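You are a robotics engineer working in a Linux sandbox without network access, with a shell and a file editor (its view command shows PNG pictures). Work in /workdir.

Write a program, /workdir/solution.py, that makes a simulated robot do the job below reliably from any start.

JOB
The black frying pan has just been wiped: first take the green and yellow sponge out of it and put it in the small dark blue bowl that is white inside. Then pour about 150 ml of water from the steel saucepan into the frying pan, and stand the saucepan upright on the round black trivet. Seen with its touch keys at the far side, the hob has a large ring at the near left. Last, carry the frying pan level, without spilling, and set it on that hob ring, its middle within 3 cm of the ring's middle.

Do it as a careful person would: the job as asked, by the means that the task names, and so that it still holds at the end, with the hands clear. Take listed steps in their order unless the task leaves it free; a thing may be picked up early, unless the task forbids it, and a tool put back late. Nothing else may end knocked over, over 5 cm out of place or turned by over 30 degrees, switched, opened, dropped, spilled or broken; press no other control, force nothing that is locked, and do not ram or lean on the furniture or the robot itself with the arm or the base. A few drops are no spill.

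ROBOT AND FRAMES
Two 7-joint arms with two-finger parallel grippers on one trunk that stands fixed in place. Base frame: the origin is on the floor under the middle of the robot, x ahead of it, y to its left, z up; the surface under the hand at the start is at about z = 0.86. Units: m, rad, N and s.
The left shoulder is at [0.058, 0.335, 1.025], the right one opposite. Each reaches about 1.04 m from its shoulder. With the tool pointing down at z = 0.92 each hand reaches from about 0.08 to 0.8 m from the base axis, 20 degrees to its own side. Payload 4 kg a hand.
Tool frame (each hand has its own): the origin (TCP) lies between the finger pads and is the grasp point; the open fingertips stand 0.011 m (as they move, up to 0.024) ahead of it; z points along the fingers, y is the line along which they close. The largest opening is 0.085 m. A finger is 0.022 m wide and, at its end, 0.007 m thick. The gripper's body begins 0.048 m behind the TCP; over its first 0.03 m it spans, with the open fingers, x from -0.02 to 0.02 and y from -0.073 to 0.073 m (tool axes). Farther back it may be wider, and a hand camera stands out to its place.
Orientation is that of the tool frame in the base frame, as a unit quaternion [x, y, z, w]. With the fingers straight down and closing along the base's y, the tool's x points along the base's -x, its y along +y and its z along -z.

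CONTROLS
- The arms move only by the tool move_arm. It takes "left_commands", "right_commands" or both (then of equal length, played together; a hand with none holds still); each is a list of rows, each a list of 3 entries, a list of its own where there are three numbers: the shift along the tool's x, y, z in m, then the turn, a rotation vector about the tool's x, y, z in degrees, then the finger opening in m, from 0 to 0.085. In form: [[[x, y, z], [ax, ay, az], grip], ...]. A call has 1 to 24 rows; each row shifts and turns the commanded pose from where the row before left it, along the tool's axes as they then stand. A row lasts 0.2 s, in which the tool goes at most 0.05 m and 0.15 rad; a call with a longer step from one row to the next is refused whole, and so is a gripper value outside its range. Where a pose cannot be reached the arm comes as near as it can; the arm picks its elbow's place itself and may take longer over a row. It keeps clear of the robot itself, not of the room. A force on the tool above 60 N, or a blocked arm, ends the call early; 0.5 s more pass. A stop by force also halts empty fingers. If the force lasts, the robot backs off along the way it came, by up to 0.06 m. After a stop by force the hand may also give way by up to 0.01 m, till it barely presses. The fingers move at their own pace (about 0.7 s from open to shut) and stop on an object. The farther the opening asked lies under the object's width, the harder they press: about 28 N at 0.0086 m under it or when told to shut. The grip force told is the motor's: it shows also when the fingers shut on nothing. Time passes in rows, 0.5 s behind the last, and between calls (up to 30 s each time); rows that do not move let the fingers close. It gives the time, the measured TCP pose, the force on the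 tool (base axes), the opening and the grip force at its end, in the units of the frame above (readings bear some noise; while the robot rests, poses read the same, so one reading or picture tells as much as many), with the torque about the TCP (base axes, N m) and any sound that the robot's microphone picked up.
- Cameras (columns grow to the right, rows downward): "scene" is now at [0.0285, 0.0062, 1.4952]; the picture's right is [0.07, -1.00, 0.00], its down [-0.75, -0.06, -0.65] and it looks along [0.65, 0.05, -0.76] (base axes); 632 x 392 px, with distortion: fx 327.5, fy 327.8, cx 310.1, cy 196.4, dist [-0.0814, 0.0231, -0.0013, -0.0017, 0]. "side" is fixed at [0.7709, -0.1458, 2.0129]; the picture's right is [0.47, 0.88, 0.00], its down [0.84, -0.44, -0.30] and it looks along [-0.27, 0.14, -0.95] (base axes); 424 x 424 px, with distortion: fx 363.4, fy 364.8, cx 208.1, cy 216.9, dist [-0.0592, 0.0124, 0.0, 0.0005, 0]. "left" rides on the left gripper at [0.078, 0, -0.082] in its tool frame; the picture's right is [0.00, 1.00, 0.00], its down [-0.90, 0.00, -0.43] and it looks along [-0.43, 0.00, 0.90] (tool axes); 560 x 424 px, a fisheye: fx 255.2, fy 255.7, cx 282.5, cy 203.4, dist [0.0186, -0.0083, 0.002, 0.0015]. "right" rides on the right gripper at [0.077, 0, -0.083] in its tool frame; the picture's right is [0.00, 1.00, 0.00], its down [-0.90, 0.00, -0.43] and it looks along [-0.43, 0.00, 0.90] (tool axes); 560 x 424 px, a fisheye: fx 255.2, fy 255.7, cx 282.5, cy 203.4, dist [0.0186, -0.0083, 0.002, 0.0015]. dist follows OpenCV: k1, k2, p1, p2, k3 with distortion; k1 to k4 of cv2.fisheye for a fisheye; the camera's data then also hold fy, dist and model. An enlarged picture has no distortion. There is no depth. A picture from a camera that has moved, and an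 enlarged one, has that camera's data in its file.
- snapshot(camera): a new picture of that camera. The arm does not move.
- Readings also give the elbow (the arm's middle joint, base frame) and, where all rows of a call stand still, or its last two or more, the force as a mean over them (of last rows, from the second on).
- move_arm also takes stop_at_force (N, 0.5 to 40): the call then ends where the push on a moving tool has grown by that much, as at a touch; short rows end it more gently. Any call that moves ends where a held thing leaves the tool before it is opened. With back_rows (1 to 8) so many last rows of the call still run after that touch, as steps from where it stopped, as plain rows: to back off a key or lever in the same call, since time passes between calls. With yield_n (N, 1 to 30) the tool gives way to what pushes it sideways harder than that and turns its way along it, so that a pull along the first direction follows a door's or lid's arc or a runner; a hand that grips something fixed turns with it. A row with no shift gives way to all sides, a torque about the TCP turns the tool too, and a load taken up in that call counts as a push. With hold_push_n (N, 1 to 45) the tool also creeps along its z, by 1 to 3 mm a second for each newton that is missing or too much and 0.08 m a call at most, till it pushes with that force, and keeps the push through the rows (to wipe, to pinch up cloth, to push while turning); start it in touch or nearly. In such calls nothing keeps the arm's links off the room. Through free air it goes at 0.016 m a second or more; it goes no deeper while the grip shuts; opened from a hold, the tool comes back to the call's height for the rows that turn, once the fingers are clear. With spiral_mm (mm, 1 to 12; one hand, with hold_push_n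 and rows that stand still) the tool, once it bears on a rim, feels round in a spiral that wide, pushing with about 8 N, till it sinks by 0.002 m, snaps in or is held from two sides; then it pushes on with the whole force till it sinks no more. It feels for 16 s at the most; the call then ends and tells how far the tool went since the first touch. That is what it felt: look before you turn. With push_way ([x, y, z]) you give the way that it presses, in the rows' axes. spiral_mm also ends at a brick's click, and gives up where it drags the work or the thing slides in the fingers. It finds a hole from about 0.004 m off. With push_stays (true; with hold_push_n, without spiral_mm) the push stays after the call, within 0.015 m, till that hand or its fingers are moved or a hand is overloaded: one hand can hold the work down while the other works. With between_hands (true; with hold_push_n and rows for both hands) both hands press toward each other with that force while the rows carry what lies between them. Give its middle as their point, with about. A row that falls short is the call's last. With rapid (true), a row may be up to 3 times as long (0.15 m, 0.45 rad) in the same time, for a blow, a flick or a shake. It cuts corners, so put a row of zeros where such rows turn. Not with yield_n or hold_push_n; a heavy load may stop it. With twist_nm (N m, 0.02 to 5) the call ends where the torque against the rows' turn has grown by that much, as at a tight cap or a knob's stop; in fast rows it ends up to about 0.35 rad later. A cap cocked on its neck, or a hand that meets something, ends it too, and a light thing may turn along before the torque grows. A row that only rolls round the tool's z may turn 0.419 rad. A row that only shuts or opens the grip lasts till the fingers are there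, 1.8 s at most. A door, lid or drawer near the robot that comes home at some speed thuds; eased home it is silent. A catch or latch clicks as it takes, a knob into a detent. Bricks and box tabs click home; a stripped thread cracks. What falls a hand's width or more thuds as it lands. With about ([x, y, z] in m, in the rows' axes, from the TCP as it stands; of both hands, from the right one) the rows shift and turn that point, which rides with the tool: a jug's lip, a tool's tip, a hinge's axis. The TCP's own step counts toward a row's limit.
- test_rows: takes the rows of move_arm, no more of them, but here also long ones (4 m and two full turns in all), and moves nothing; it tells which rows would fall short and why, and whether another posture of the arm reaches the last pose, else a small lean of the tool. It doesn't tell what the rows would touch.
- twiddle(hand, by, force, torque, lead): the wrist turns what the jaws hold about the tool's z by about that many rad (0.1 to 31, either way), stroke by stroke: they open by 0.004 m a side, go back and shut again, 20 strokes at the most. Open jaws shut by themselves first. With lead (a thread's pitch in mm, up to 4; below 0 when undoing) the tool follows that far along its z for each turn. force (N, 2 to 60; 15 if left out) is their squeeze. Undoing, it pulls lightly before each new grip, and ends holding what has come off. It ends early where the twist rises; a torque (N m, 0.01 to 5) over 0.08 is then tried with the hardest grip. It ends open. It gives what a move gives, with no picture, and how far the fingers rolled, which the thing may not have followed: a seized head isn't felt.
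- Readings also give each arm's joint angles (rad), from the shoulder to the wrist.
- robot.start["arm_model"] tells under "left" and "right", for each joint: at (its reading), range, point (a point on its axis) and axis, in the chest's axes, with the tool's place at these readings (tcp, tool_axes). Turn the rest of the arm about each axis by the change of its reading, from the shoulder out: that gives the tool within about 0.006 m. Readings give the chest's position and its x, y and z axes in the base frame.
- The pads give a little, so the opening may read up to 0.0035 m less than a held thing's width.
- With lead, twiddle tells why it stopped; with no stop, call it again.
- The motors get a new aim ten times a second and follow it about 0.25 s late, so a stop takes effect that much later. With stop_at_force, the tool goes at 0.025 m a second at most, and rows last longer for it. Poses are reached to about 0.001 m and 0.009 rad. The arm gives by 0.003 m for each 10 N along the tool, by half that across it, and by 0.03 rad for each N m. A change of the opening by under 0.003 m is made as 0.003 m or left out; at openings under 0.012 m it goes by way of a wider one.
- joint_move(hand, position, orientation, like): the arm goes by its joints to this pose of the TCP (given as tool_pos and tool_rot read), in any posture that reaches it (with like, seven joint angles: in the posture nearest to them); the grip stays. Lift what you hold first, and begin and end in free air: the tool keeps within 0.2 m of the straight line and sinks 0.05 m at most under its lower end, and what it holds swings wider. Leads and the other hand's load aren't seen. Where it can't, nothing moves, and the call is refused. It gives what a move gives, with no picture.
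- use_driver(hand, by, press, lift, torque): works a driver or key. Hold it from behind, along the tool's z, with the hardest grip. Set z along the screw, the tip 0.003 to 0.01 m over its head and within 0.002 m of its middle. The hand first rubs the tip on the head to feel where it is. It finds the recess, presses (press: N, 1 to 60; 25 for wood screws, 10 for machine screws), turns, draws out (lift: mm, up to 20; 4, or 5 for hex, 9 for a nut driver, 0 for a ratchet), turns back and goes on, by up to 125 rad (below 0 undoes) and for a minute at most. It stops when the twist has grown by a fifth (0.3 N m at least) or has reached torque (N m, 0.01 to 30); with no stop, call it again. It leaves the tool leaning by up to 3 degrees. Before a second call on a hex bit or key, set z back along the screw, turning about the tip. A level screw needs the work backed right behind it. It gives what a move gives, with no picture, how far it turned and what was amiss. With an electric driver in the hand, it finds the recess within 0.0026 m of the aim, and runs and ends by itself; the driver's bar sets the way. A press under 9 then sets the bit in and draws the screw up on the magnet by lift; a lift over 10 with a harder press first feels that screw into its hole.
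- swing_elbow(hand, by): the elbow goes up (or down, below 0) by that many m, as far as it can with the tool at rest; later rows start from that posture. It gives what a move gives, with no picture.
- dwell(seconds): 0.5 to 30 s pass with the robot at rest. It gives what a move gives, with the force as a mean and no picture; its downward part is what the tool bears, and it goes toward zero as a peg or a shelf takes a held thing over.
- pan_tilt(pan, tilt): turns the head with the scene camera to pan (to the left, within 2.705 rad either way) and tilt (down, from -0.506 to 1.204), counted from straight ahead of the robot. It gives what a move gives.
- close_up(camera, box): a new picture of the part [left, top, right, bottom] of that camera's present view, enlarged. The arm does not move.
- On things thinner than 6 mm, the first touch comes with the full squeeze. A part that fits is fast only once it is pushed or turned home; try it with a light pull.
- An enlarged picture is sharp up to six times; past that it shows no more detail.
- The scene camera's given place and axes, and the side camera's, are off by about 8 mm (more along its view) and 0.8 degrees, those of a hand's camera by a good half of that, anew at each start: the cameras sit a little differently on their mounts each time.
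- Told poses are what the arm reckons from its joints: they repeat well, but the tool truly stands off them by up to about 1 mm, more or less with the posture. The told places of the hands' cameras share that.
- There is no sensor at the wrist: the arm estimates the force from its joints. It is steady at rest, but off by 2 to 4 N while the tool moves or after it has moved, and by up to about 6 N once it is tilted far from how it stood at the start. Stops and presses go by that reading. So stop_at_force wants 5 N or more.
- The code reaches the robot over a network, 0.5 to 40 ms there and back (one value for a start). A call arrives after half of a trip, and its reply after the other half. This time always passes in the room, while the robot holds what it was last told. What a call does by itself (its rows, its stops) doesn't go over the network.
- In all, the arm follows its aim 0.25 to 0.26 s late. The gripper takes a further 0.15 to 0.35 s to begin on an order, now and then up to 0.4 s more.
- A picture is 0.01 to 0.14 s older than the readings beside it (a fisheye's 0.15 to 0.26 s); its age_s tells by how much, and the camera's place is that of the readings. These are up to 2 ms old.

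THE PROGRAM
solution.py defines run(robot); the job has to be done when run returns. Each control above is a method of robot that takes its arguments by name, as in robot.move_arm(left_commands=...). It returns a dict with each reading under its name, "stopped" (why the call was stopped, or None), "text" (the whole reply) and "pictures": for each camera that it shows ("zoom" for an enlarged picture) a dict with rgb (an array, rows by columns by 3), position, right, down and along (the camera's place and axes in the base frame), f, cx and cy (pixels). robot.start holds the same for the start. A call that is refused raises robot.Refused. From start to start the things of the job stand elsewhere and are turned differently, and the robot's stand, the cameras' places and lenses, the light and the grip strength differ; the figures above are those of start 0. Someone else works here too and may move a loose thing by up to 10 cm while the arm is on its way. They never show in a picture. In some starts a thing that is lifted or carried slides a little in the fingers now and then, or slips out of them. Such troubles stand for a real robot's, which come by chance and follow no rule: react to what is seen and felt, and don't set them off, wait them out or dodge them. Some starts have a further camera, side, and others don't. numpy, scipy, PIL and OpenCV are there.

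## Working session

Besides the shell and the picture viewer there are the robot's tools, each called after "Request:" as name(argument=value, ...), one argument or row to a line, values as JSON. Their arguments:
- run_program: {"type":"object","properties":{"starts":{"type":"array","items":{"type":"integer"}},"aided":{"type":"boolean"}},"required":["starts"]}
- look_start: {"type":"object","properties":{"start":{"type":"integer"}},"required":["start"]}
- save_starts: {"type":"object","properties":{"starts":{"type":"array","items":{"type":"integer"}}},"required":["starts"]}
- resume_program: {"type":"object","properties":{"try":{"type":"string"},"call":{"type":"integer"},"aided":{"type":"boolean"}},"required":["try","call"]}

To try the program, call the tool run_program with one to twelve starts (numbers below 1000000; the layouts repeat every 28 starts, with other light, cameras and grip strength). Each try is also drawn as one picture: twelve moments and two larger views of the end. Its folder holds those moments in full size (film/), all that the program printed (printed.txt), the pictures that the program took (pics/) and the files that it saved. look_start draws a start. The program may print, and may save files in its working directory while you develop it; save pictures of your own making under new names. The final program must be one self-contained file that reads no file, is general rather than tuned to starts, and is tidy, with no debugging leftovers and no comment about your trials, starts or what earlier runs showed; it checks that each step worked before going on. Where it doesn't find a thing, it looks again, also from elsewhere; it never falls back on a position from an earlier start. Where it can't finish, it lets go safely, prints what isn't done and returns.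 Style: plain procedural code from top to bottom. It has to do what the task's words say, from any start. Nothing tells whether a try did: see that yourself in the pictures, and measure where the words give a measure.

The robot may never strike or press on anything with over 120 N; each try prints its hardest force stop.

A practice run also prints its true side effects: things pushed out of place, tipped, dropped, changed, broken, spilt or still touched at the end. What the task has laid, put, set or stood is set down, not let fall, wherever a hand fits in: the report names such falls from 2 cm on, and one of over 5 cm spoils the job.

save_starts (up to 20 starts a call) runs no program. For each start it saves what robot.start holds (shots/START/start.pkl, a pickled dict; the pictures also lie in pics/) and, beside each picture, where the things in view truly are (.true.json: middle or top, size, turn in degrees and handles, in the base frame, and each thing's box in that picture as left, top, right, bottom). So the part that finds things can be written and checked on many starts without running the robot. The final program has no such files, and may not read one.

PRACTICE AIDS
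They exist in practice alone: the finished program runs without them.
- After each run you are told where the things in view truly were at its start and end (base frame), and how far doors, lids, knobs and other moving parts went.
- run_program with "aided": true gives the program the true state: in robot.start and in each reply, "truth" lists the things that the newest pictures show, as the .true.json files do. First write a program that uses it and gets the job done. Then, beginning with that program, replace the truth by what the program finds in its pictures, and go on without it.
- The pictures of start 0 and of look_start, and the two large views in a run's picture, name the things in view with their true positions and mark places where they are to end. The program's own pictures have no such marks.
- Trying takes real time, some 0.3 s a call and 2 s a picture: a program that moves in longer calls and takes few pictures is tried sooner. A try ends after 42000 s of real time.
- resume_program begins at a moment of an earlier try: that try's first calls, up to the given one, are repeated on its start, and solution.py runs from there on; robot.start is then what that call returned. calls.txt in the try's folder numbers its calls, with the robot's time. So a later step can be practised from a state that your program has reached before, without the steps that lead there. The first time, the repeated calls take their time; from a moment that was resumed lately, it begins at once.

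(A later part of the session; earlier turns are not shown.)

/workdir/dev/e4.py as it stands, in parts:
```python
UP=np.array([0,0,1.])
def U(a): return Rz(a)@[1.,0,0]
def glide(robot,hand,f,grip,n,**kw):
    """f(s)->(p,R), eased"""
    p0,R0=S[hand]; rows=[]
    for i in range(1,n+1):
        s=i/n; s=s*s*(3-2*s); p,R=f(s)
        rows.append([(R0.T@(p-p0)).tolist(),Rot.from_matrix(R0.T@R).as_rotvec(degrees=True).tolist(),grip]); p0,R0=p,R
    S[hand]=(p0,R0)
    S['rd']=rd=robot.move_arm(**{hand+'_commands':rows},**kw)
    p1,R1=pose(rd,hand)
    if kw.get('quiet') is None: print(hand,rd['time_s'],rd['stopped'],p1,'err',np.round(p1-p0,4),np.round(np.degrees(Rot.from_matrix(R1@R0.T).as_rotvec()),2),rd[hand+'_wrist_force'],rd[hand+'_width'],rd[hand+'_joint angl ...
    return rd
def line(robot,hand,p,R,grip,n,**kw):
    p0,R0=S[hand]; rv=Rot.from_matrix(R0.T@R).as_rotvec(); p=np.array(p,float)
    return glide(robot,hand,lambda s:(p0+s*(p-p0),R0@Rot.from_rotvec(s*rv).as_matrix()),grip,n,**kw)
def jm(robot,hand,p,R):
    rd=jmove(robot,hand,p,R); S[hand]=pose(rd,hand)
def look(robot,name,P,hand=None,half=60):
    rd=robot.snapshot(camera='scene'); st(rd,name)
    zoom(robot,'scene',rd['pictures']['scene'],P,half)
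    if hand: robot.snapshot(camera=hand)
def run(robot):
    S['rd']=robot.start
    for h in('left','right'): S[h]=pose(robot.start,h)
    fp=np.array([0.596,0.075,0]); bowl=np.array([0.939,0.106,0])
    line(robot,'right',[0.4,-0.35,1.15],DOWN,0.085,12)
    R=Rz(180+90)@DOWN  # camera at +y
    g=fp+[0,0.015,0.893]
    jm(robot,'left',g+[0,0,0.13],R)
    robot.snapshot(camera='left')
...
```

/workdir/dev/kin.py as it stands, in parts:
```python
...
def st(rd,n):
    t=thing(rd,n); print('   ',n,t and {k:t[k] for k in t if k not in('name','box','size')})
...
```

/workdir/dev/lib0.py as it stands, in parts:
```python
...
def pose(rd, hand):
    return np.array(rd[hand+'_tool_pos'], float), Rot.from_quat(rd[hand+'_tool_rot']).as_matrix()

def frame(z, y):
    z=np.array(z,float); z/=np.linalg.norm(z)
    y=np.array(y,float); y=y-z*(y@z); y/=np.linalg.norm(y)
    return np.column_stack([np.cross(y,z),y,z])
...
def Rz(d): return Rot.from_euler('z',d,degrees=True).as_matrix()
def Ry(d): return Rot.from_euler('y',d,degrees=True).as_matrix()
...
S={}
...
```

Request:
run_program(
  starts=[0],
  aided=true,
)

```text
start 0: the program ran to its end; ended at 294 s after 206 calls; force stops 0; side effects: spilled 342 ml or g; saucepan is still touched; saucepan was dropped, not set down; something was spilt; picture: runs/007_start0/film.png
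truly, at the start (base frame, m): sponge middle [0.596, 0.074, 0.886]; navy flowered bowl middle [0.939, 0.106, 0.89], turned 13.0 degrees; saucepan middle [0.59, -0.303, 0.909], turned -90.0 degrees; frying pan middle [0.621, 0.145, 0.903], turned 70.0 degrees; trivet top [0.331, -0.236, 0.878], turned -46.0 degrees; hob back right ring top [0.398, 0.37, 0.866], turned 90.0 degrees; trivet middle [0.331, -0.236, 0.869], turned -46.0 degrees
truly, at the end (base frame, m): sponge middle [0.953, 0.103, 0.916]; navy flowered bowl middle [0.939, 0.106, 0.89], turned 13.0 degrees; saucepan middle [0.157, -0.196, 0.787], turned -51.0 degrees; frying pan middle [0.417, 0.444, 0.903], turned 78.0 degrees; trivet top [0.331, -0.236, 0.878], turned -46.0 degrees; hob back right ring top [0.398, 0.37, 0.866], turned 90.0 degrees; trivet middle [0.331, -0.236, 0.869], turned -46.0 degrees
truly, parts that move: hob power key slides from 0 (shut) to 2 (open) mm: -0 at the start, -0 to -0 on the way, -0 at the end; hob minus key slides from 0 (shut) to 2 (open) mm: -0 at the start, -0 to -0 on the way, -0 at the end; hob plus key slides from 0 (shut) to 2 (open) mm: -0 at the start, -0 to -0 on the way, -0 at the end; hob one zone key slides from 0 (shut) to 2 (open) mm: -0 at the start, -0 to -0 on the way, -0 at the end; hob two zone key slides from 0 (shut) to 2 (open) mm: -0 at the start, -0 to -0 on the way, -0 at the end; hob three zone key slides from 0 (shut) to 2 (open) mm: -0 at the start, -0 to -0 on the way, -0 at the end; hob four zone key slides from 0 (shut) to 2 (open) mm: -0 at the start, -0 to -0 on the way, -0 at the end
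1] [-1.34, 1.12, -9.66] None
    saucepan {'centre': [0.576, -0.111, 1.114], 'yaw': -101.0, 'tilt': 83, 'foot_top_z': [0.917, 1.311], 'handles': [[0.531, -0.159, 1.208]]}
right 261.6 None [ 0.694  -0.1011  1.0195] err [-0.0627 -0.2196  0.0115] [  0.4   -0.85 -40.68] [0.3, -1.2, -7.0] 0.004 [0.344, 1.108, -0.089, 0.084, 0.093, 1.932, 0.859]
   mean right [0.14, -1.16, -6.95] [0.19, -0.34, -0.17] [0.694, -0.1009, 1.0198] [0.823, 0.569, 0.008, 0.005] 0.004
   mean left [0.81, -0.92, -5.93] [0.47, 0.3, -0.09] [0.5666, 0.1842, 0.913] [-0.126, 0.953, -0.272, 0.036] 0.0023
93.83999999999999
    frying pan {'centre': [0.615, 0.151, 0.917], 'yaw': 78.0, 'tilt': 1, 'foot_top_z': [0.877, 0.958], 'handles': [[0.644, 0.283, 0.933]]}
right 272.0 None [ 0.1787 -0.1642  1.0153] err [-0.2294  0.0998  0.0093] [ 3.000e-02  1.600e-01 -3.926e+01] [3.8, 1.3, -5.2] 0.004 [0.543, -0.222, -0.304, 2.14, -0.073, 1.215, -0.278]
right 275.5 None [ 0.1781 -0.1654  0.9522] err [-0.23    0.0986  0.0092] [ -0.3    0.22 -40.2 ] [1.2, -0.2, -5.3] 0.004 [0.543, -0.126, -0.346, 2.3, -0.054, 0.967, -0.332]
right 277.6 None [ 0.1779 -0.1655  0.951 ] err [-0.2302  0.0985  0.008 ] [ -0.12  -0.23 -40.68] [1.2, -0.7, 0.3] 0.04 [0.543, -0.129, -0.351, 2.306, -0.051, 0.958, -0.351]
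right 280.6 None [ 0.1773 -0.1656  1.1043] err [-0.2308  0.0984  0.0083] [  0.2   -0.29 -40.68] [0.4, 0.4, 0.5] 0.04 [0.564, -0.279, -0.257, 1.888, -0.068, 1.52, -0.297]
    saucepan {'centre': [0.157, -0.196, 0.787], 'yaw': -53.0, 'tilt': 6, 'foot_top_z': [0.72, 0.854], 'handles': [[0.224, -0.286, 0.812]]}
left 286.0 None [0.3687 0.479  0.9177] err [-0.0001 -0.0001 -0.0013] [0.01 0.16 0.14] [0.6, -2.5, -5.3] 0.0023 [-1.644, 1.117, -1.573, 1.876, 0.606, 1.218, 2.805]
    frying pan {'centre': [0.417, 0.445, 0.922], 'yaw': 78.0, 'tilt': 1, 'foot_top_z': [0.881, 0.963], 'handles': [[0.447, 0.578, 0.938]]}
left 288.1 None [0.3682 0.4786 0.8978] err [-0.0006 -0.0005  0.0008] [-0.15 -0.34  0.15] [0.2, -1.5, 1.2] 0.0023 [-1.642, 1.147, -1.543, 1.904, 0.642, 1.176, 2.806]
left 291.1 None [0.3683 0.4786 0.898 ] err [-0.0005 -0.0005  0.001 ] [-0.07 -0.11  0.09] [0.1, -1.7, 1.1] 0.0348 [-1.641, 1.145, -1.541, 1.902, 0.642, 1.18, 2.805]
left 294.0 None [0.352  0.5401 1.0003] err [-0.0003 -0.0005 -0.0005] [-0.05 -0.21  0.12] [1.9, 0.5, -2.4] 0.0348 [-1.698, 1.14, -1.773, 1.627, 0.586, 1.562, 2.827]
    frying pan {'centre': [0.417, 0.444, 0.903], 'yaw': 78.0, 'tilt': 0, 'foot_top_z': [0.866, 0.939], 'handles': [[0.446, 0.577, 0.92]]}
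```

```bash
cd /workdir/runs/007_start0/; cut -c1-210 printed.txt | head -48; grep "^th" printed.txt | cut -c1-150; ls pics/*.png | tr '\n' ' '
```

```text
right 5.9 None [ 0.4    -0.3501  1.1498] err [ 0.     -0.0001 -0.0002] [0. 0. 0.] [-0.2, -0.3, 0.6] 0.0852 [-1.096, 0.517, -1.735, 1.435, 0.52, 1.772, 2.592]
jmove left 19.5 [0.5958, 0.0902, 1.0234] [0.553, 0.712, 0.321, 0.911, -0.208, 1.546, -1.871] [ 0.57  0.71  0.35  0.91 -0.23  1.55 -1.86] None
left 22.4 None [0.5961 0.09   0.8924] err [ 0.0001  0.     -0.0006] [ 0.    0.16 -0.16] [1.1, -1.8, 0.5] 0.0852 [0.567, 0.792, 0.302, 1.187, -0.23, 1.196, -1.834]
left 24.5 None [0.5967 0.0901 0.8947] err [0.0007 0.0001 0.0017] [-0.   -0.49 -0.16] [0.5, 0.1, 1.2] 0.0508 [0.571, 0.785, 0.305, 1.196, -0.229, 1.187, -1.836]
6.2
left 27.5 None [0.596  0.0899 1.0236] err [ 0.     -0.0001  0.0006] [-0.   -0.32 -0.16] [1.5, 1.5, -0.8] 0.0504 [0.559, 0.705, 0.325, 0.923, -0.206, 1.532, -1.871]
    sponge {'centre': [0.596, 0.074, 1.013], 'corners': [[0.567, 0.118, 1.0], [0.565, 0.029, 1.0], [0.626, 0.029, 1.001], [0.625, 0.117, 1.0]], 'top_z': 1.029}
left 33.0 None [0.922  0.1115 1.0367] err [0.0004 0.001  0.0017] [-0.05 -0.24  0.18] [2.1, 1.7, -1.2] 0.0504 [0.182, 0.908, -0.161, 0.902, 0.262, 0.379, -0.157]
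left 35.5 None [0.9506 0.1037 0.9662] err [-0.      0.0007  0.0012] [-0.1  -0.24  0.03] [1.6, 1.5, -0.3] 0.0504 [0.197, 1.054, -0.14, 0.819, 0.264, 0.316, -0.159]
    sponge {'centre': [0.95, 0.103, 0.947], 'corners': [[0.907, 0.084, 0.918], [0.976, 0.066, 0.975], [0.992, 0.122, 0.976], [0.923, 0.142, 0.918]], 'top_z': 0.995}
left 37.8 None [0.9509 0.1038 0.9366] err [0.0003 0.0008 0.0016] [-0.1  -0.24  0.03] [2.3, 0.4, -0.1] 0.0504 [0.202, 1.084, -0.12, 0.85, 0.264, 0.253, -0.171]
    sponge {'centre': [0.95, 0.104, 0.918], 'corners': [[0.907, 0.084, 0.889], [0.977, 0.066, 0.946], [0.992, 0.123, 0.947], [0.923, 0.143, 0.889]], 'top_z': 0.966}
left 39.5 None [0.9509 0.1038 0.9366] err [0.0003 0.0008 0.0016] [-0.1  -0.24  0.03] [2.2, 0.4, 0.0] 0.0751 [0.202, 1.084, -0.12, 0.85, 0.264, 0.253, -0.171]
left 42.1 None [0.8871 0.1201 1.0117] err [-0.0001  0.0006  0.0008] [-0.1  -0.24  0.03] [3.7, 2.2, -0.5] 0.0751 [0.195, 0.831, -0.105, 1.14, 0.255, 0.215, -0.194]
    sponge {'centre': [0.953, 0.103, 0.916], 'corners': [[0.907, 0.083, 0.891], [0.985, 0.064, 0.94], [0.999, 0.123, 0.94], [0.921, 0.141, 0.891]], 'top_z': 0.96}
jmove left 50.8 [0.5504, 0.2458, 1.0012] [-0.864, 0.775, -1.269, 1.593, 0.283, 0.991, 2.566] [-0.86  0.77 -1.26  1.59  0.27  0.99  2.58] None
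left 53.7 None [0.5664 0.1837 0.898 ] err [-0.0004 -0.0004 -0.001 ] [0.14 0.03 0.06] [0.2, 2.3, 0.1] 0.0352 [-0.649, 0.892, -1.094, 1.705, 0.401, 0.698, 2.463]
left 55.8 None [0.5664 0.1836 0.8981] err [-0.0004 -0.0005 -0.0009] [ 0.51 -0.06 -0.02] [-0.7, 1.1, 1.1] 0.0023 [-0.644, 0.885, -1.091, 1.707, 0.405, 0.696, 2.459]
left 57.9 None [0.5665 0.1843 0.913 ] err [-0.0003  0.0002 -0.001 ] [0.03 0.02 0.06] [2.8, -1.3, -5.9] 0.0023 [-0.66, 0.873, -1.117, 1.689, 0.386, 0.731, 2.463]
    frying pan {'centre': [0.615, 0.151, 0.917], 'yaw': 78.0, 'tilt': 1, 'foot_top_z': [0.877, 0.957], 'handles': [[0.644, 0.283, 0.933]]}
jmove right 64.8 [0.6372, -0.2873, 1.0578] [0.007, 0.691, -0.162, 0.833, 0.103, 1.627, 0.485] [ 0.01  0.69 -0.15  0.84  0.09  1.62  0.49] None
right 67.7 None [ 0.6371 -0.2876  0.9278] err [ 0.0001 -0.0004 -0.0002] [-0.07 -0.14  0.17] [0.1, 0.6, -0.1] 0.04 [-0.009, 0.738, -0.159, 1.166, 0.113, 1.244, 0.466]
right 69.8 None [ 0.6372 -0.287   0.928 ] err [0.0002 0.0002 0.    ] [ 1.42  0.45 -0.31] [1.8, 0.7, 0.3] 0.004 [-0.023, 0.745, -0.168, 1.15, 0.094, 1.258, 0.475]
right 75.1 None [ 0.6376 -0.2874  1.0279] err [ 0.0006 -0.0002 -0.0001] [-0.18 -0.18  0.17] [1.0, -0.5, -10.0] 0.004 [0.003, 0.686, -0.161, 0.935, 0.105, 1.524, 0.482]
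    saucepan {'centre': [0.591, -0.305, 1.008], 'yaw': -89.0, 'tilt': 3, 'foot_top_z': [0.949, 1.067], 'handles': [[0.593, -0.413, 1.05]]}
   mean right [1.03, -0.54, -9.89] [-0.25, -0.14, -0.03] [0.6376, -0.2874, 1.0278] [0.953, 0.302, 0.001, 0.002] 0.004
right 78.6 None [ 0.6376 -0.2874  1.0278] err [ 0.0006 -0.0002 -0.0002] [-0.18 -0.18  0.17] [1.1, -0.6, -10.0] 0.004 [0.003, 0.686, -0.161, 0.935, 0.105, 1.524, 0.482]
right 79.5 None [ 0.6376 -0.2874  1.0278] err [ 0.0006 -0.0002 -0.0002] [-0.18 -0.18  0.17] [1.0, -0.5, -9.9] 0.004 [0.003, 0.686, -0.161, 0.935, 0.105, 1.524, 0.482]
right 80.4 None [ 0.6376 -0.2874  1.0278] err [ 0.0006 -0.0002 -0.0002] [-0.18 -0.18  0.17] [1.0, -0.6, -9.9] 0.004 [0.003, 0.686, -0.161, 0.935, 0.105, 1.524, 0.482]
right 83.6 None [ 0.6943 -0.0998  1.0198] err [-0.0624 -0.2183  0.0118] [  0.86  -0.6  -40.68] [-0.2, -0.5, -10.8] 0.004 [0.342, 1.138, -0.195, 0.023, 0.19, 1.963, 0.859]
   mean right [-0.2, -0.77, -10.95] [0.15, -0.63, -0.11] [0.6944, -0.0999, 1.0201] [0.823, 0.568, 0.009, 0.001] 0.004
   mean left [2.31, -1.04, -4.34] [0.72, 0.38, -0.2] [0.5666, 0.1841, 0.913] [-0.126, 0.953, -0.273, 0.036] 0.0023
right 93.3 None [ 0.6849 -0.0988  1.0842] err [-0.0655 -0.215   0.0103] [  0.14  -0.23 -40.76] [-0.3, -0.8, -11.3] 0.0036 [0.515, 0.66, 0.028, 0.888, 0.319, 1.307, 0.674]
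   mean left [3.13, -2.19, -5.01] [0.85, 0.46, -0.21] [0.5666, 0.1841, 0.913] [-0.126, 0.953, -0.273, 0.036] 0.0023
    saucepan {'centre': [0.666, -0.143, 1.061], 'yaw': -58.0, 'tilt': 28, 'foot_top_z': [0.927, 1.194], 'handles': [[0.703, -0.222, 1.136]]}
right 97.8 None [ 0.6831 -0.0994  1.0884] err [-0.0655 -0.2149  0.0102] [  0.29   0.12 -40.79] [0.0, -0.6, -10.4] 0.0036 [0.532, 0.637, 0.038, 0.929, 0.342, 1.274, 0.653]
th 27 [-9. -7. -5.] [2.82, -0.86, -4.96] [0.68, 0.43, -0.22] [0.07, -0.41, -10.5] None
right 103.4 None [ 0.6817 -0.0979  1.0924] err [-0.0649 -0.2127  0.01  ] [  0.17   0.14 -40.57] [0.2, -0.3, -11.1] 0.0036 [0.555, 0.618, 0.051, 0.965, 0.37, 1.243, 0.628]
th 29 [-45. -44. -44.] [2.41, -0.62, -4.58] [0.7, 0.42, -0.24] [-0.78, -0.58, -11.24] None
right 109.1 None [ 0.6788 -0.0971  1.0959] err [-0.0656 -0.2111  0.0095] [ 3.00e-02  2.40e-01 -4.07e+01] [-0.4, -0.6, -11.4] 0.0036 [0.579, 0.599, 0.065, 1.004, 0.401, 1.213, 0.597]
th 31 [-71. -73. -74.] [3.0, -0.86, -4.28] [0.75, 0.5, -0.33] [-0.49, -0.61, -11.31] None
right 114.8 None [ 0.6759 -0.0961  1.1   ] err [-0.0661 -0.2092  0.0098] [ 1.900e-01 -4.000e-02 -4.068e+01] [-0.4, -0.8, -11.2] 0.0036 [0.606, 0.574, 0.079, 1.054, 0.435, 1.171, 0.562]
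th 33 [-101. -103. -104.] [1.95, -0.15, -3.99] [0.64, 0.33, -0.32] [-0.41, -1.01, -11.21] None
right 120.5 None [ 0.6732 -0.095   1.1037] err [-0.0663 -0.2072  0.0099] [  0.14  -0.21 -40.64] [0.1, -0.1, -10.6] 0.0036 [0.635, 0.555, 0.096, 1.096, 0.473, 1.14, 0.524]
th 35 [-84. -84. -83.] [0.27, -0.37, -4.2] [0.66, 0.13, -0.18] [-0.19, -0.8, -10.46] None
right 126.1 None [ 0.6715 -0.0946  1.1067] err [-0.0653 -0.2058  0.0095] [ 3.00e-02  2.40e-01 -4.05e+01] [0.3, -0.9, -10.6] 0.0036 [0.656, 0.543, 0.106, 1.124, 0.501, 1.119, 0.497]
th 37 [-71. -69. -70.] [-0.59, -1.0, -4.32] [0.76, 0.0, -0.09] [0.34, -0.78, -10.7] None
right 131.8 None [ 0.668  -0.0932  1.1112] err [-0.0659 -0.2034  0.0107] [-1.00e-02 -1.10e-01 -4.04e+01] [-0.1, -1.1, -11.3] 0.0036 [0.689, 0.524, 0.126, 1.169, 0.545, 1.087, 0.452]
th 27 [-9. -7. -5.] [2.82, -0.86, -4.96] [0.68, 0.43, -0.22] [0.07, -0.41, -10.5] None
th 29 [-45. -44. -44.] [2.41, -0.62, -4.58] [0.7, 0.42, -0.24] [-0.78, -0.58, -11.24] None
th 31 [-71. -73. -74.] [3.0, -0.86, -4.28] [0.75, 0.5, -0.33] [-0.49, -0.61, -11.31] None
th 33 [-101. -103. -104.] [1.95, -0.15, -3.99] [0.64, 0.33, -0.32] [-0.41, -1.01, -11.21] None
th 35 [-84. -84. -83.] [0.27, -0.37, -4.2] [0.66, 0.13, -0.18] [-0.19, -0.8, -10.46] None
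th 37 [-71. -69. -70.] [-0.59, -1.0, -4.32] [0.76, 0.0, -0.09] [0.34, -0.78, -10.7] None
th 39 [-52. -54. -56.] [-0.22, -0.16, -4.46] [0.58, 0.1, -0.07] [-0.08, -1.04, -11.3] None
th 41 [-79. -80. -81.] [-0.67, 0.02, -4.22] [0.55, 0.12, 0.02] [-0.2, 0.49, -11.58] None
th 43 [-74. -74. -75.] [-0.66, -0.13, -4.27] [0.54, 0.07, 0.02] [-0.72, -1.15, -11.23] None
th 45 [-85. -82. -85.] [-0.65, -0.01, -4.18] [0.52, 0.1, 0.0] [-0.67, 0.08, -12.59] None
th 47 [-81. -79. -81.] [-0.68, -0.01, -4.22] [0.53, 0.09, 0.0] [0.73, -1.07, -11.26] None
th 49 [-68. -68. -73.] [-0.81, 0.11, -4.29] [0.51, 0.02, 0.01] [-0.01, -0.15, -11.96] None
th 51 [-68. -68. -71.] [-0.81, 0.12, -4.31] [0.48, 0.04, -0.01] [-0.14, -0.85, -11.01] None
th 53 [-66. -65. -57.] [-0.84, 0.08, -4.45] [0.53, 0.04, 0.0] [-0.58, -0.93, -10.98] None
th 55 [-55. -57. -53.] [-0.86, 0.09, -4.49] [0.54, 0.04, 0.0] [-1.25, -0.08, -11.02] None
th 57 [-56. -48. -46.] [-0.82, 0.14, -4.56] [0.53, 0.05, -0.02] [0.07, -1.17, -11.65] None
th 59 [36. 29. 31.] [-0.93, 0.29, -5.31] [0.44, 0.01, -0.01] [-1.23, 0.52, -11.07] None
th 61 [33. 38. 37.] [-0.9, 0.29, -5.37] [0.46, 0.01, -0.01] [-0.76, -1.24, -10.89] None
th 63 [47. 42. 42.] [-0.9, 0.22, -5.42] [0.48, 0.02, -0.01] [-0.23, -0.16, -9.21] None
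th 65 [29. 27. 22.] [-0.71, 0.31, -5.23] [0.46, 0.04, -0.01] [-0.59, 0.5, -9.29] None
th 67 [27. 27. 21.] [-0.72, 0.34, -5.22] [0.45, 0.07, -0.01] [0.28, -0.47, -10.41] None
th 69 [31. 30. 31.] [-0.73, 0.4, -5.31] [0.43, 0.05, -0.02] [0.12, 0.76, -9.99] None
th 71 [30. 31. 31.] [-0.71, 0.35, -5.31] [0.43, 0.05, -0.02] [-0.74, -0.06, -9.54] None
th 73 [34. 36. 35.] [-0.64, 0.29, -5.35] [0.43, 0.04, -0.02] [-1.12, 0.62, -10.01] None
th 75 [56. 53. 56.] [-0.96, 0.3, -5.56] [0.41, 0.01, -0.03] [-1.1, -0.31, -8.97] None
th 77 [68. 71. 71.] [-0.8, 0.54, -5.71] [0.43, 0.05, -0.01] [-1.29, 0.35, -9.32] None
th 79 [74. 75. 76.] [-0.8, 0.51, -5.76] [0.44, 0.05, -0.02] [-0.56, 1.6, -8.66] None
th 81 [69. 67. 68.] [-0.81, 0.48, -5.68] [0.43, 0.05, -0.01] [-1.34, 1.12, -9.66] None
pics/000_left.png pics/000_right.png pics/000_scene.png pics/000_side.png pics/005_left.png pics/010_scene.png pics/011_zoom.png pics/012_left.png pics/015_left.png pics/017_scene.png pics/018_zoom.png pics/019_left.png pics/021_scene.png pics/022_zoom.png pics/023_left.png pics/026_scene.png pics/027_zoom.png pics/028_left.png pics/035_scene.png pics/036_zoom.png pics/039_right.png pics/045_scene.png pics/046_zoom.png pics/059_scene.png pics/060_zoom.png pics/061_right.png pics/142_scene.png pics/143_zoom.png pics/148_scene.png pics/149_zoom.png pics/154_scene.png pics/155_zoom.png pics/160_scene.png pics/161_zoom.png pics/166_scene.png pics/167_zoom.png pics/172_scene.png pics/173_zoom.png pics/178_scene.png pics/179_zoom.png pics/184_scene.png pics/185_zoom.png pics/190_scene.png pics/191_zoom.png pics/196_scene.png pics/197_zoom.png pics/202_scene.png pics/203_zoom.png pics/208_scene.png pics/209_zoom.png pics/213_scene.png pics/214_zoom.png pics/215_left.png pics/220_scene.png pics/221_zoom.png pics/222_right.png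 pics/224_scene.png pics/225_zoom.png pics/229_scene.png pics/230_zoom.png 
```

View /workdir/runs/007_start0/film.png

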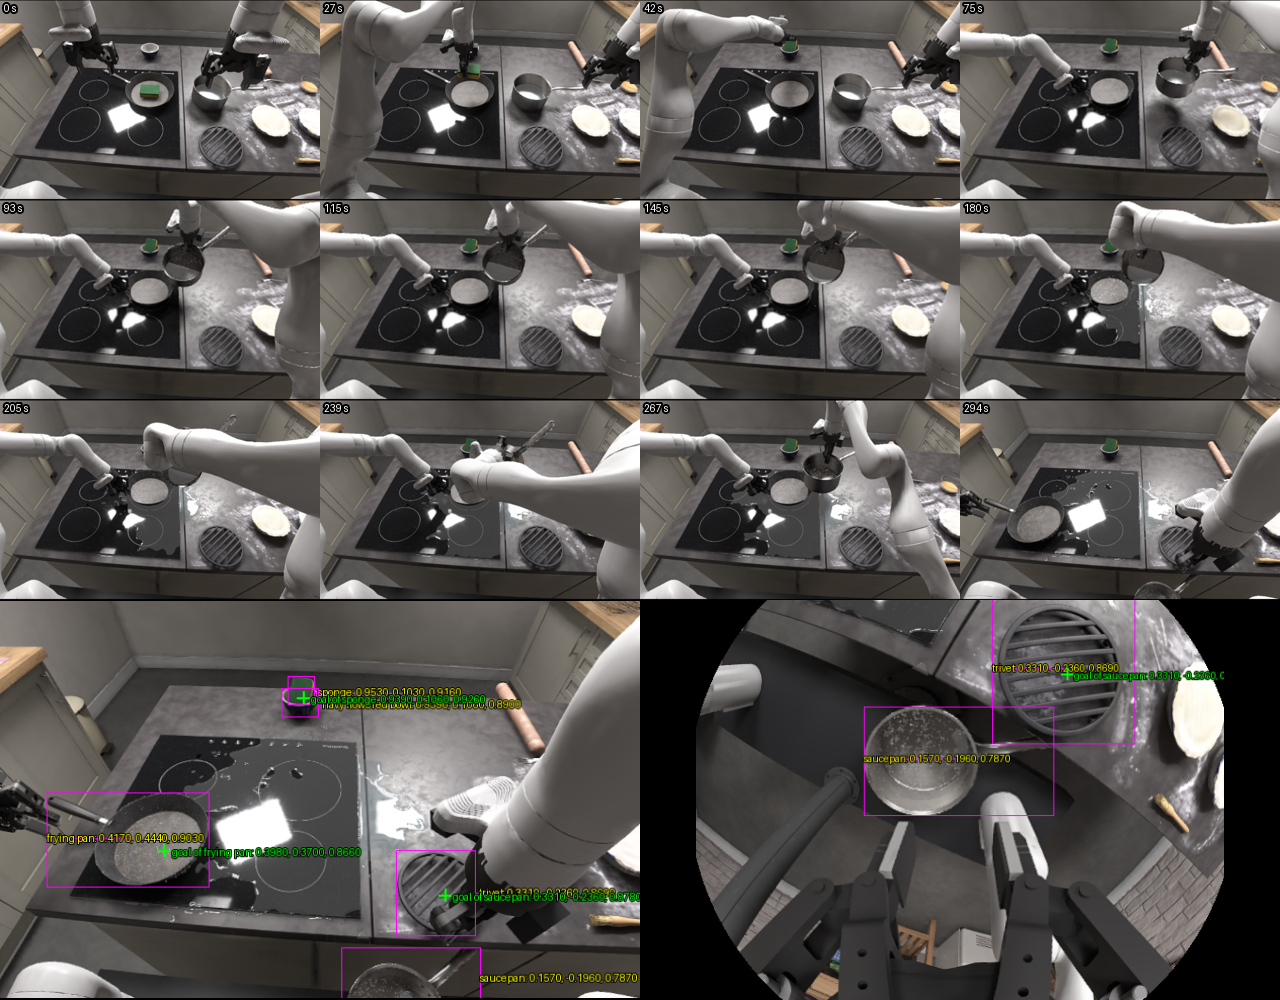

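```bash
cd /workdir; python3 - <<'E'
s=open('dev/e4.py').read()
head=s[:s.index('def run(robot):')]
head=head.replace("    return rd\ndef line","    if np.linalg.norm(p1-p0)>0.012: raise RuntimeError('fell short')\n    return rd\ndef line")
open('dev/lib1.py','w').write(head)
E
cat > dev/e5.py <<'E'
def run(robot):
    S['rd']=robot.start
    for h in('left','right'): S[h]=pose(robot.start,h)
    fp=np.array([0.596,0.075,0])
    u=U(105); z=-np.cos(np.radians(32))*UP-np.sin(np.radians(32))*u
    Rf=frame(z,u); gf=fp+0.113*u+[0,0,0.899]
    st(robot.snapshot(camera='scene'),'frying pan')
    line(robot,'left',gf,Rf,0.035,12)
    st(robot.snapshot(camera='scene'),'frying pan')
    line(robot,'left',gf,Rf,0.0,5)
    st(robot.snapshot(camera='scene'),'frying pan')
    line(robot,'left',gf+[0,0,0.015],Rf,0.0,8)
    st(robot.snapshot(camera='scene'),'frying pan')
    spot=np.array([0.46,0.06,0])
    line(robot,'left',gf+spot-fp+[0,0,0.015],Rf,0.0,16)
    st(robot.snapshot(camera='scene'),'frying pan')
    def lm(tag):
        rd=robot.dwell(seconds=1); print('  L',tag,rd['time_s'],rd['left_mean force'],rd['left_moment'],rd['left_joint angles'],rd['left_tool_pos'],rd['right_mean force']); return rd['left_mean force'][2]
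    lm('a'); lm('b')
    c=np.array([0.59,-0.22,0.86]); phi=-55
    G=(np.array([0.082,0,0.068]),frame([0,0,-1],[1,0,0]))
    def tool(c,Ro): return c+Ro@G[0],Ro@G[1]
    g,R=tool(c,Rz(phi))
    jm(robot,'right',g+[0,0,0.13],R); lm('jm')
    line(robot,'right',g,R,0.04,12); lm('down')
    line(robot,'right',g,R,0.0,5); lm('shut')
    line(robot,'right',g+[0,0,0.1],R,0.0,20); lm('lift')
    st(robot.snapshot(camera='scene'),'saucepan')
    LIP=np.array([-0.089,0,0.09]); phi=-10
    def pour(th):
        Ro=Rz(phi)@Ry(-th); lip=spot+[0,-0.01,0.94+0.09*np.cos(np.radians(th))]
        return tool(lip-Ro@LIP,Ro)
    line(robot,'right',*pour(0),0.0,24); lm('over')
    glide(robot,'right',lambda s:pour(25*s),0.0,20)
    f0=lm('25')
    look(robot,'saucepan',spot+[0,0,1.0],'left',90)
    th=25
    while th<66:
        glide(robot,'right',lambda s:pour(th+2*s),0.0,3); th+=2
        for i in range(3): lm(th)
        if th>48: rd=robot.snapshot(camera='left'); st(rd,'saucepan')
    glide(robot,'right',lambda s:pour(th*(1-s)),0.0,24); lm('back')
    look(robot,'frying pan',spot+[0,0,0.9],'left')
E
cat dev/lib0.py dev/kin.py dev/lib1.py dev/e5.py > solution.py; sed -n 25,36p runs/007_start0/calls.txt
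```

```text
25 50.8 s joint_move
26 53.7 s move_arm
27 55.8 s move_arm
28 57.9 s move_arm
29 58.0 s snapshot
30 58.0 s close_up
31 64.8 s joint_move
32 64.8 s snapshot
33 67.7 s move_arm
34 69.8 s move_arm
35 75.1 s move_arm
36 75.1 s snapshot
```

Request:
resume_program(
  try="runs/007_start0",
  call=25,
  aided=true,
)

```text
start 0: the program ran to its end; ended at 227 s after 126 calls; force stops 0; side effects: spilled 7 ml or g; pan is still touched; saucepan is still touched; something was spilt; picture: runs/008_start0/film.png
truly, at the start (base frame, m): sponge middle [0.596, 0.074, 0.886]; navy flowered bowl middle [0.939, 0.106, 0.89], turned 13.0 degrees; saucepan middle [0.59, -0.303, 0.909], turned -90.0 degrees; frying pan middle [0.621, 0.145, 0.903], turned 70.0 degrees; trivet top [0.331, -0.236, 0.878], turned -46.0 degrees; hob back right ring top [0.398, 0.37, 0.866], turned 90.0 degrees; trivet middle [0.331, -0.236, 0.869], turned -46.0 degrees
truly, at the end (base frame, m): sponge middle [0.953, 0.103, 0.916]; navy flowered bowl middle [0.939, 0.106, 0.89], turned 13.0 degrees; saucepan middle [0.611, -0.023, 0.989], turned -44.0 degrees; frying pan middle [0.486, 0.132, 0.914], turned 70.0 degrees; trivet top [0.331, -0.236, 0.878], turned -46.0 degrees; hob back right ring top [0.398, 0.37, 0.866], turned 90.0 degrees; hob power key middle [0.764, 0.092, 0.866], slid to -0.0 (shut 0.0, open 0.002); hob minus key middle [0.764, 0.132, 0.866], slid to -0.0 (shut 0.0, open 0.002); hob plus key middle [0.764, 0.172, 0.866], slid to -0.0 (shut 0.0, open 0.002); hob one zone key middle [0.764, 0.232, 0.866], slid to -0.0 (shut 0.0, open 0.002); hob two zone key middle [0.764, 0.272, 0.866], slid to -0.0 (shut 0.0, open 0.002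); hob three zone key middle [0.764, 0.312, 0.866], slid to -0.0 (shut 0.0, open 0.002); hob four zone key middle [0.764, 0.352, 0.866], slid to -0.0 (shut 0.0, open 0.002); trivet middle [0.331, -0.236, 0.869], turned -46.0 degrees
truly, parts that move: hob power key slides from 0 (shut) to 2 (open) mm: -0 at the start, -0 to -0 on the way, -0 at the end; hob minus key slides from 0 (shut) to 2 (open) mm: -0 at the start, -0 to -0 on the way, -0 at the end; hob plus key slides from 0 (shut) to 2 (open) mm: -0 at the start, -0 to -0 on the way, -0 at the end; hob one zone key slides from 0 (shut) to 2 (open) mm: -0 at the start, -0 to -0 on the way, -0 at the end; hob two zone key slides from 0 (shut) to 2 (open) mm: -0 at the start, -0 to -0 on the way, -0 at the end; hob three zone key slides from 0 (shut) to 2 (open) mm: -0 at the start, -0 to -0 on the way, -0 at the end; hob four zone key slides from 0 (shut) to 2 (open) mm: -0 at the start, -0 to -0 on the way, -0 at the end
0] [-0.827, 0.684, -1.237, 2.124, 0.349, 0.485, 2.368] [0.4311, 0.1694, 0.9116] [0.2, -0.11, -9.27]
  L 63 207.3 [1.35, 0.36, -7.31] [0.69, 0.19, 0.02] [-0.827, 0.684, -1.237, 2.124, 0.349, 0.485, 2.368] [0.4311, 0.1694, 0.9116] [0.2, -0.12, -9.24]
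  L 63 208.8 [1.36, 0.35, -7.36] [0.69, 0.2, 0.02] [-0.827, 0.684, -1.237, 2.124, 0.349, 0.485, 2.368] [0.4311, 0.1694, 0.9116] [0.22, -0.13, -9.25]
    saucepan {'centre': [0.56, -0.016, 1.103], 'yaw': -68.0, 'tilt': 65, 'foot_top_z': [0.908, 1.299], 'handles': [[0.554, -0.076, 1.201]]}
right 210.0 None [0.5506 0.0342 1.1224] err [-0.0002  0.0002 -0.0013] [-0.19  0.45  0.24] [-1.1, -0.6, -10.2] 0.0036 [1.19, 0.459, 0.152, 1.597, 1.232, 1.056, -0.319]
  L 65 211.5 [1.38, 0.41, -7.49] [0.7, 0.18, 0.02] [-0.827, 0.682, -1.237, 2.124, 0.349, 0.485, 2.368] [0.4311, 0.1694, 0.9116] [-1.15, -0.5, -10.08]
  L 65 213.0 [1.38, 0.43, -7.59] [0.7, 0.19, 0.03] [-0.826, 0.682, -1.237, 2.124, 0.349, 0.485, 2.368] [0.4311, 0.1694, 0.9116] [-1.15, -0.5, -10.03]
  L 65 214.5 [1.37, 0.42, -7.62] [0.7, 0.19, 0.02] [-0.826, 0.682, -1.237, 2.124, 0.349, 0.485, 2.368] [0.4311, 0.1694, 0.9115] [-1.15, -0.49, -10.03]
    saucepan {'centre': [0.555, -0.015, 1.104], 'yaw': -70.0, 'tilt': 67, 'foot_top_z': [0.907, 1.3], 'handles': [[0.546, -0.074, 1.202]]}
right 215.7 None [0.5459 0.0344 1.1232] err [ 0.0002 -0.0005 -0.0008] [-0.12  0.58  0.26] [-1.2, 1.2, -9.3] 0.0036 [1.215, 0.461, 0.161, 1.627, 1.274, 1.066, -0.374]
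  L 67 217.2 [1.37, 0.43, -7.74] [0.71, 0.2, 0.02] [-0.826, 0.682, -1.237, 2.124, 0.349, 0.487, 2.368] [0.4311, 0.1694, 0.9115] [-1.17, 1.31, -9.32]
  L 67 218.7 [1.37, 0.59, -7.73] [0.7, 0.2, 0.01] [-0.826, 0.682, -1.237, 2.124, 0.349, 0.487, 2.368] [0.4311, 0.1694, 0.9116] [-1.17, 1.3, -9.29]
  L 67 220.2 [1.38, 0.64, -7.72] [0.71, 0.2, 0.01] [-0.826, 0.682, -1.237, 2.124, 0.349, 0.487, 2.368] [0.4311, 0.1694, 0.9115] [-1.18, 1.33, -9.29]
    saucepan {'centre': [0.551, -0.014, 1.104], 'yaw': -72.0, 'tilt': 69, 'foot_top_z': [0.907, 1.302], 'handles': [[0.539, -0.074, 1.202]]}
right 225.6 None [0.6308 0.0215 1.008 ] err [0.0024 0.0012 0.    ] [-0.34 -0.13 -0.14] [-0.1, -1.1, -7.0] 0.004 [0.534, 1.084, -0.22, 0.188, 0.211, 1.874, 0.819]
  L back 227.1 [0.72, 1.27, -8.95] [0.6, 0.16, -0.01] [-0.826, 0.682, -1.237, 2.124, 0.349, 0.487, 2.368] [0.4311, 0.1694, 0.9115] [0.06, -0.56, -6.71]
    frying pan {'centre': [0.486, 0.132, 0.914], 'yaw': 70.0, 'tilt': 1, 'foot_top_z': [0.876, 0.953], 'handles': [[0.531, 0.259, 0.933]]}
```

```bash
cd /workdir/runs/008_start0/; grep -v "^right" printed.txt | grep -v saucepan | sed 's/\[0.4311, 0.169., 0.911.\]//' | awk '{print}' | cut -c1-150 | awk 'NR<22 || /L (2|3|4).* / && NR%3==0 || /L (5|6|b)/'; ls pics/*left.png | tr '\n' ' '
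```

```text
    frying pan {'centre': [0.621, 0.145, 0.903], 'yaw': 70.0, 'tilt': 0, 'foot_top_z': [0.866, 0.939], 'handles': [[0.668, 0.272, 0.92]]}
left 53.8 None [0.5667 0.1843 0.8982] err [-0.0001  0.0002 -0.0008] [-0.06 -0.2  -0.24] [0.5, 1.7, 0.7] 0.0352 [-0.653, 0.894, -1.096, 1.705, 0.4, 0.6
    frying pan {'centre': [0.621, 0.145, 0.903], 'yaw': 70.0, 'tilt': 0, 'foot_top_z': [0.866, 0.939], 'handles': [[0.668, 0.272, 0.92]]}
left 55.7 None [0.5667 0.1841 0.8985] err [-0.0001 -0.     -0.0005] [ 0.41 -0.14 -0.24] [-0.1, 1.1, 1.8] 0.004 [-0.646, 0.888, -1.093, 1.702, 0.4, 0.7
    frying pan {'centre': [0.621, 0.146, 0.903], 'yaw': 70.0, 'tilt': 0, 'foot_top_z': [0.865, 0.94], 'handles': [[0.667, 0.273, 0.92]]}
left 57.8 None [0.5666 0.1839 0.9131] err [-0.0002 -0.0002 -0.0009] [ 0.54 -0.01 -0.28] [3.0, -1.0, -6.1] 0.004 [-0.653, 0.867, -1.112, 1.686, 0.387, 
    frying pan {'centre': [0.621, 0.146, 0.917], 'yaw': 70.0, 'tilt': 0, 'foot_top_z': [0.88, 0.954], 'handles': [[0.667, 0.273, 0.935]]}
left 61.6 None [0.4309 0.1694 0.9122] err [ 0.0001  0.0003 -0.0018] [ 0.2  -0.2  -0.36] [2.4, -0.2, -4.5] 0.004 [-0.834, 0.688, -1.243, 2.128, 0.347, 
    frying pan {'centre': [0.485, 0.132, 0.916], 'yaw': 70.0, 'tilt': 0, 'foot_top_z': [0.878, 0.954], 'handles': [[0.531, 0.259, 0.933]]}
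  L a 63.2 [2.4, -0.25, -4.51] [0.57, 0.41, -0.23] [-0.834, 0.688, -1.243, 2.126, 0.347, 0.482, 2.374] [0.4311, 0.1694, 0.9122] [0.51, -0.81, -0.34]
  L b 64.7 [2.39, -0.26, -4.52] [0.57, 0.41, -0.23] [-0.834, 0.688, -1.243, 2.126, 0.347, 0.482, 2.374] [0.4311, 0.1694, 0.9122] [0.5, -0.79, -0.33]
jmove right 71.5 [0.6374, -0.2868, 1.0583] [0.014, 0.688, -0.147, 0.836, 0.093, 1.621, 0.489] [ 0.01  0.69 -0.15  0.84  0.09  1.62  0.49] None
  L jm 73.0 [1.67, 0.1, -4.85] [0.46, 0.33, -0.17] [-0.834, 0.688, -1.243, 2.126, 0.347, 0.482, 2.374] [0.4311, 0.1694, 0.9122] [-0.41, -0.38, 0.8]
  L down 77.4 [1.63, 0.11, -4.91] [0.48, 0.33, -0.17] [-0.834, 0.688, -1.243, 2.126, 0.347, 0.482, 2.374] [0.4311, 0.1694, 0.9121] [-0.23, -0.6, -0.27
  L shut 81.0 [1.61, 0.08, -4.95] [0.47, 0.31, -0.14] [-0.834, 0.688, -1.243, 2.126, 0.347, 0.482, 2.374] [0.4311, 0.1693, 0.9122] [1.26, -0.19, 1.5]
  L lift 87.2 [1.94, 0.13, -4.32] [0.46, 0.32, -0.16] [-0.834, 0.688, -1.243, 2.126, 0.347, 0.482, 2.374] [0.4312, 0.1693, 0.9121] [1.01, -0.71, -10.6
  L over 94.2 [2.02, 1.94, -5.14] [0.29, 0.29, -0.2] [-0.834, 0.688, -1.243, 2.126, 0.349, 0.482, 2.374] [0.4312, 0.1694, 0.9121] [-0.74, -0.85, -9.01
  L 25 100.3 [2.05, 1.16, -5.61] [0.32, 0.19, -0.15] [-0.834, 0.689, -1.243, 2.126, 0.349, 0.482, 2.374] [0.4312, 0.1694, 0.9121] [0.74, -0.77, -10.72
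  L 27 103.1 [2.0, 1.15, -5.59] [0.33, 0.14, -0.14] [-0.834, 0.689, -1.243, 2.126, 0.349, 0.482, 2.374] [0.4312, 0.1694, 0.9121] [0.12, -0.74, -11.03]
  L 27 104.7 [1.98, 1.16, -5.59] [0.31, 0.15, -0.13] [-0.834, 0.689, -1.243, 2.126, 0.349, 0.482, 2.374] [0.4312, 0.1694, 0.9121] [0.27, -0.73, -10.83
  L 27 106.2 [2.0, 1.16, -5.59] [0.3, 0.16, -0.15] [-0.834, 0.689, -1.243, 2.126, 0.349, 0.482, 2.374] [0.4312, 0.1694, 0.9121] [0.27, -0.73, -10.82]
  L 29 112.0 [1.94, 1.08, -5.72] [0.27, 0.15, -0.16] [-0.834, 0.689, -1.243, 2.126, 0.349, 0.482, 2.374] [0.4312, 0.1694, 0.9121] [0.02, -1.12, -11.24
  L 31 117.9 [1.44, 0.52, -5.25] [0.44, 0.08, -0.07] [-0.834, 0.689, -1.243, 2.126, 0.349, 0.482, 2.374] [0.4312, 0.1694, 0.9121] [-0.47, 0.64, -11.18
  L 33 123.5 [1.37, 0.5, -5.24] [0.43, 0.09, -0.07] [-0.834, 0.689, -1.243, 2.126, 0.349, 0.482, 2.374] [0.4312, 0.1694, 0.9121] [-0.49, -0.22, -11.18
  L 35 129.2 [1.18, 0.44, -5.33] [0.39, 0.04, -0.03] [-0.834, 0.689, -1.243, 2.126, 0.349, 0.482, 2.374] [0.4312, 0.1694, 0.9121] [-1.06, -0.68, -13.0
  L 37 134.9 [1.17, 0.46, -5.31] [0.39, 0.05, -0.03] [-0.834, 0.689, -1.243, 2.126, 0.349, 0.482, 2.374] [0.4312, 0.1694, 0.9121] [-0.89, 0.27, -11.69
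  L 39 140.5 [1.15, 0.67, -5.75] [0.38, 0.04, 0.0] [-0.834, 0.689, -1.243, 2.126, 0.349, 0.482, 2.374] [0.4312, 0.1694, 0.9121] [0.27, -0.89, -11.64]
  L 41 146.3 [1.21, 0.58, -5.08] [0.41, 0.11, 0.01] [-0.834, 0.689, -1.243, 2.126, 0.349, 0.482, 2.374] [0.4312, 0.1694, 0.9121] [-1.83, -0.84, -12.91
  L 43 152.0 [1.17, 0.55, -5.09] [0.4, 0.09, 0.02] [-0.834, 0.689, -1.243, 2.126, 0.349, 0.482, 2.374] [0.4312, 0.1694, 0.9121] [0.43, 0.2, -11.33]
  L 45 157.6 [1.17, 0.53, -5.26] [0.44, 0.09, 0.04] [-0.834, 0.688, -1.243, 2.126, 0.349, 0.482, 2.374] [0.4312, 0.1694, 0.912] [-0.51, -0.6, -13.35]
  L 47 163.3 [1.13, 0.48, -5.89] [0.54, 0.12, 0.05] [-0.833, 0.688, -1.241, 2.126, 0.349, 0.483, 2.372] [0.4312, 0.1694, 0.9119] [-0.21, -0.82, -12.74
  L 49 169.0 [1.13, 0.47, -6.14] [0.54, 0.11, 0.05] [-0.831, 0.686, -1.241, 2.126, 0.349, 0.483, 2.372] [0.4312, 0.1694, 0.9118] [0.02, 0.29, -11.85]
  L 51 171.6 [1.17, 0.44, -6.3] [0.56, 0.13, 0.04] [-0.831, 0.686, -1.241, 2.126, 0.349, 0.483, 2.372] [0.4312, 0.1694, 0.9118] [0.66, 0.23, -12.14]
  L 51 173.2 [1.15, 0.41, -6.31] [0.54, 0.12, 0.04] [-0.831, 0.686, -1.241, 2.126, 0.349, 0.483, 2.37] [0.4312, 0.1694, 0.9118] [0.65, 0.17, -12.01]
  L 51 174.7 [1.12, 0.4, -6.33] [0.6, 0.13, 0.04] [-0.831, 0.686, -1.241, 2.126, 0.349, 0.483, 2.37] [0.4312, 0.1694, 0.9118] [0.66, 0.15, -11.97]
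  L 53 177.3 [1.28, 0.34, -6.46] [0.59, 0.14, 0.03] [-0.831, 0.686, -1.239, 2.126, 0.349, 0.483, 2.37] [0.4312, 0.1694, 0.9118] [-0.62, -0.49, -11.87]
  L 53 178.8 [1.3, 0.34, -6.48] [0.6, 0.14, 0.04] [-0.831, 0.686, -1.239, 2.126, 0.349, 0.483, 2.37] [0.4312, 0.1694, 0.9118] [-0.61, -0.47, -11.83]
  L 53 180.4 [1.28, 0.36, -6.51] [0.58, 0.12, 0.03] [-0.831, 0.686, -1.239, 2.126, 0.349, 0.483, 2.37] [0.4312, 0.1694, 0.9118] [-0.58, -0.47, -11.78]
  L 55 183.0 [1.28, 0.35, -6.48] [0.6, 0.14, 0.03] [-0.831, 0.686, -1.239, 2.126, 0.349, 0.483, 2.37] [0.4312, 0.1694, 0.9118] [0.22, -0.39, -10.55]
  L 55 184.5 [1.29, 0.36, -6.42] [0.58, 0.14, 0.0] [-0.831, 0.686, -1.239, 2.126, 0.349, 0.483, 2.37] [0.4312, 0.1694, 0.9118] [0.23, -0.43, -10.48]
  L 55 186.1 [1.31, 0.38, -6.42] [0.59, 0.15, 0.02] [-0.831, 0.686, -1.239, 2.126, 0.349, 0.483, 2.37] [0.4312, 0.1694, 0.9118] [0.24, -0.44, -10.43]
  L 57 188.7 [1.33, 0.43, -6.57] [0.59, 0.16, 0.0] [-0.829, 0.686, -1.239, 2.126, 0.349, 0.483, 2.37] [0.4312, 0.1694, 0.9117] [-0.15, 0.44, -10.35]
  L 57 190.2 [1.33, 0.43, -6.59] [0.61, 0.15, 0.01] [-0.829, 0.686, -1.239, 2.126, 0.349, 0.483, 2.37] [0.4312, 0.1694, 0.9118] [-0.14, 0.44, -10.3]
  L 57 191.8 [1.36, 0.44, -6.59] [0.58, 0.16, 0.01] [-0.829, 0.686, -1.239, 2.124, 0.349, 0.483, 2.37] [0.4312, 0.1694, 0.9118] [-0.15, 0.45, -10.26]
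  L 59 194.4 [1.37, 0.41, -6.67] [0.61, 0.15, 0.0] [-0.829, 0.684, -1.239, 2.124, 0.349, 0.483, 2.37] [0.4312, 0.1694, 0.9117] [-0.25, 0.19, -10.56]
  L 59 195.9 [1.34, 0.42, -6.73] [0.6, 0.14, 0.02] [-0.829, 0.684, -1.239, 2.124, 0.349, 0.483, 2.37] [0.4312, 0.1694, 0.9117] [-0.22, 0.25, -10.54]
  L 59 197.4 [1.35, 0.41, -6.75] [0.61, 0.14, 0.01] [-0.829, 0.684, -1.239, 2.124, 0.349, 0.485, 2.37] [0.4312, 0.1694, 0.9117] [-0.25, 0.27, -10.5]
  L 61 200.1 [1.38, 0.43, -6.88] [0.63, 0.19, -0.02] [-0.829, 0.684, -1.239, 2.124, 0.349, 0.485, 2.37] [0.4312, 0.1694, 0.9117] [-0.91, -1.4, -10.28]
  L 61 201.6 [1.39, 0.4, -6.93] [0.62, 0.16, 0.0] [-0.829, 0.684, -1.239, 2.124, 0.349, 0.485, 2.37] [0.4312, 0.1694, 0.9117] [-0.92, -1.38, -10.24]
  L 61 203.1 [1.37, 0.38, -7.0] [0.64, 0.18, 0.02] [-0.829, 0.684, -1.239, 2.124, 0.349, 0.485, 2.37] [0.4312, 0.1694, 0.9117] [-0.93, -1.38, -10.2]
  L 63 205.8 [1.37, 0.38, -7.28] [0.68, 0.18, 0.0] [-0.827, 0.684, -1.237, 2.124, 0.349, 0.485, 2.368]  [0.2, -0.11, -9.27]
  L 63 207.3 [1.35, 0.36, -7.31] [0.69, 0.19, 0.02] [-0.827, 0.684, -1.237, 2.124, 0.349, 0.485, 2.368]  [0.2, -0.12, -9.24]
  L 63 208.8 [1.36, 0.35, -7.36] [0.69, 0.2, 0.02] [-0.827, 0.684, -1.237, 2.124, 0.349, 0.485, 2.368]  [0.22, -0.13, -9.25]
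  L 65 211.5 [1.38, 0.41, -7.49] [0.7, 0.18, 0.02] [-0.827, 0.682, -1.237, 2.124, 0.349, 0.485, 2.368]  [-1.15, -0.5, -10.08]
  L 65 213.0 [1.38, 0.43, -7.59] [0.7, 0.19, 0.03] [-0.826, 0.682, -1.237, 2.124, 0.349, 0.485, 2.368]  [-1.15, -0.5, -10.03]
  L 65 214.5 [1.37, 0.42, -7.62] [0.7, 0.19, 0.02] [-0.826, 0.682, -1.237, 2.124, 0.349, 0.485, 2.368]  [-1.15, -0.49, -10.03]
  L 67 217.2 [1.37, 0.43, -7.74] [0.71, 0.2, 0.02] [-0.826, 0.682, -1.237, 2.124, 0.349, 0.487, 2.368]  [-1.17, 1.31, -9.32]
  L 67 218.7 [1.37, 0.59, -7.73] [0.7, 0.2, 0.01] [-0.826, 0.682, -1.237, 2.124, 0.349, 0.487, 2.368]  [-1.17, 1.3, -9.29]
  L 67 220.2 [1.38, 0.64, -7.72] [0.71, 0.2, 0.01] [-0.826, 0.682, -1.237, 2.124, 0.349, 0.487, 2.368]  [-1.18, 1.33, -9.29]
  L back 227.1 [0.72, 1.27, -8.95] [0.6, 0.16, -0.01] [-0.826, 0.682, -1.237, 2.124, 0.349, 0.487, 2.368]  [0.06, -0.56, -6.71]
pics/064_left.png pics/122_left.png pics/127_left.png pics/133_left.png pics/139_left.png pics/144_left.png pics/150_left.png pics/155_left.png pics/161_left.png pics/166_left.png pics/172_left.png pics/177_left.png 
```

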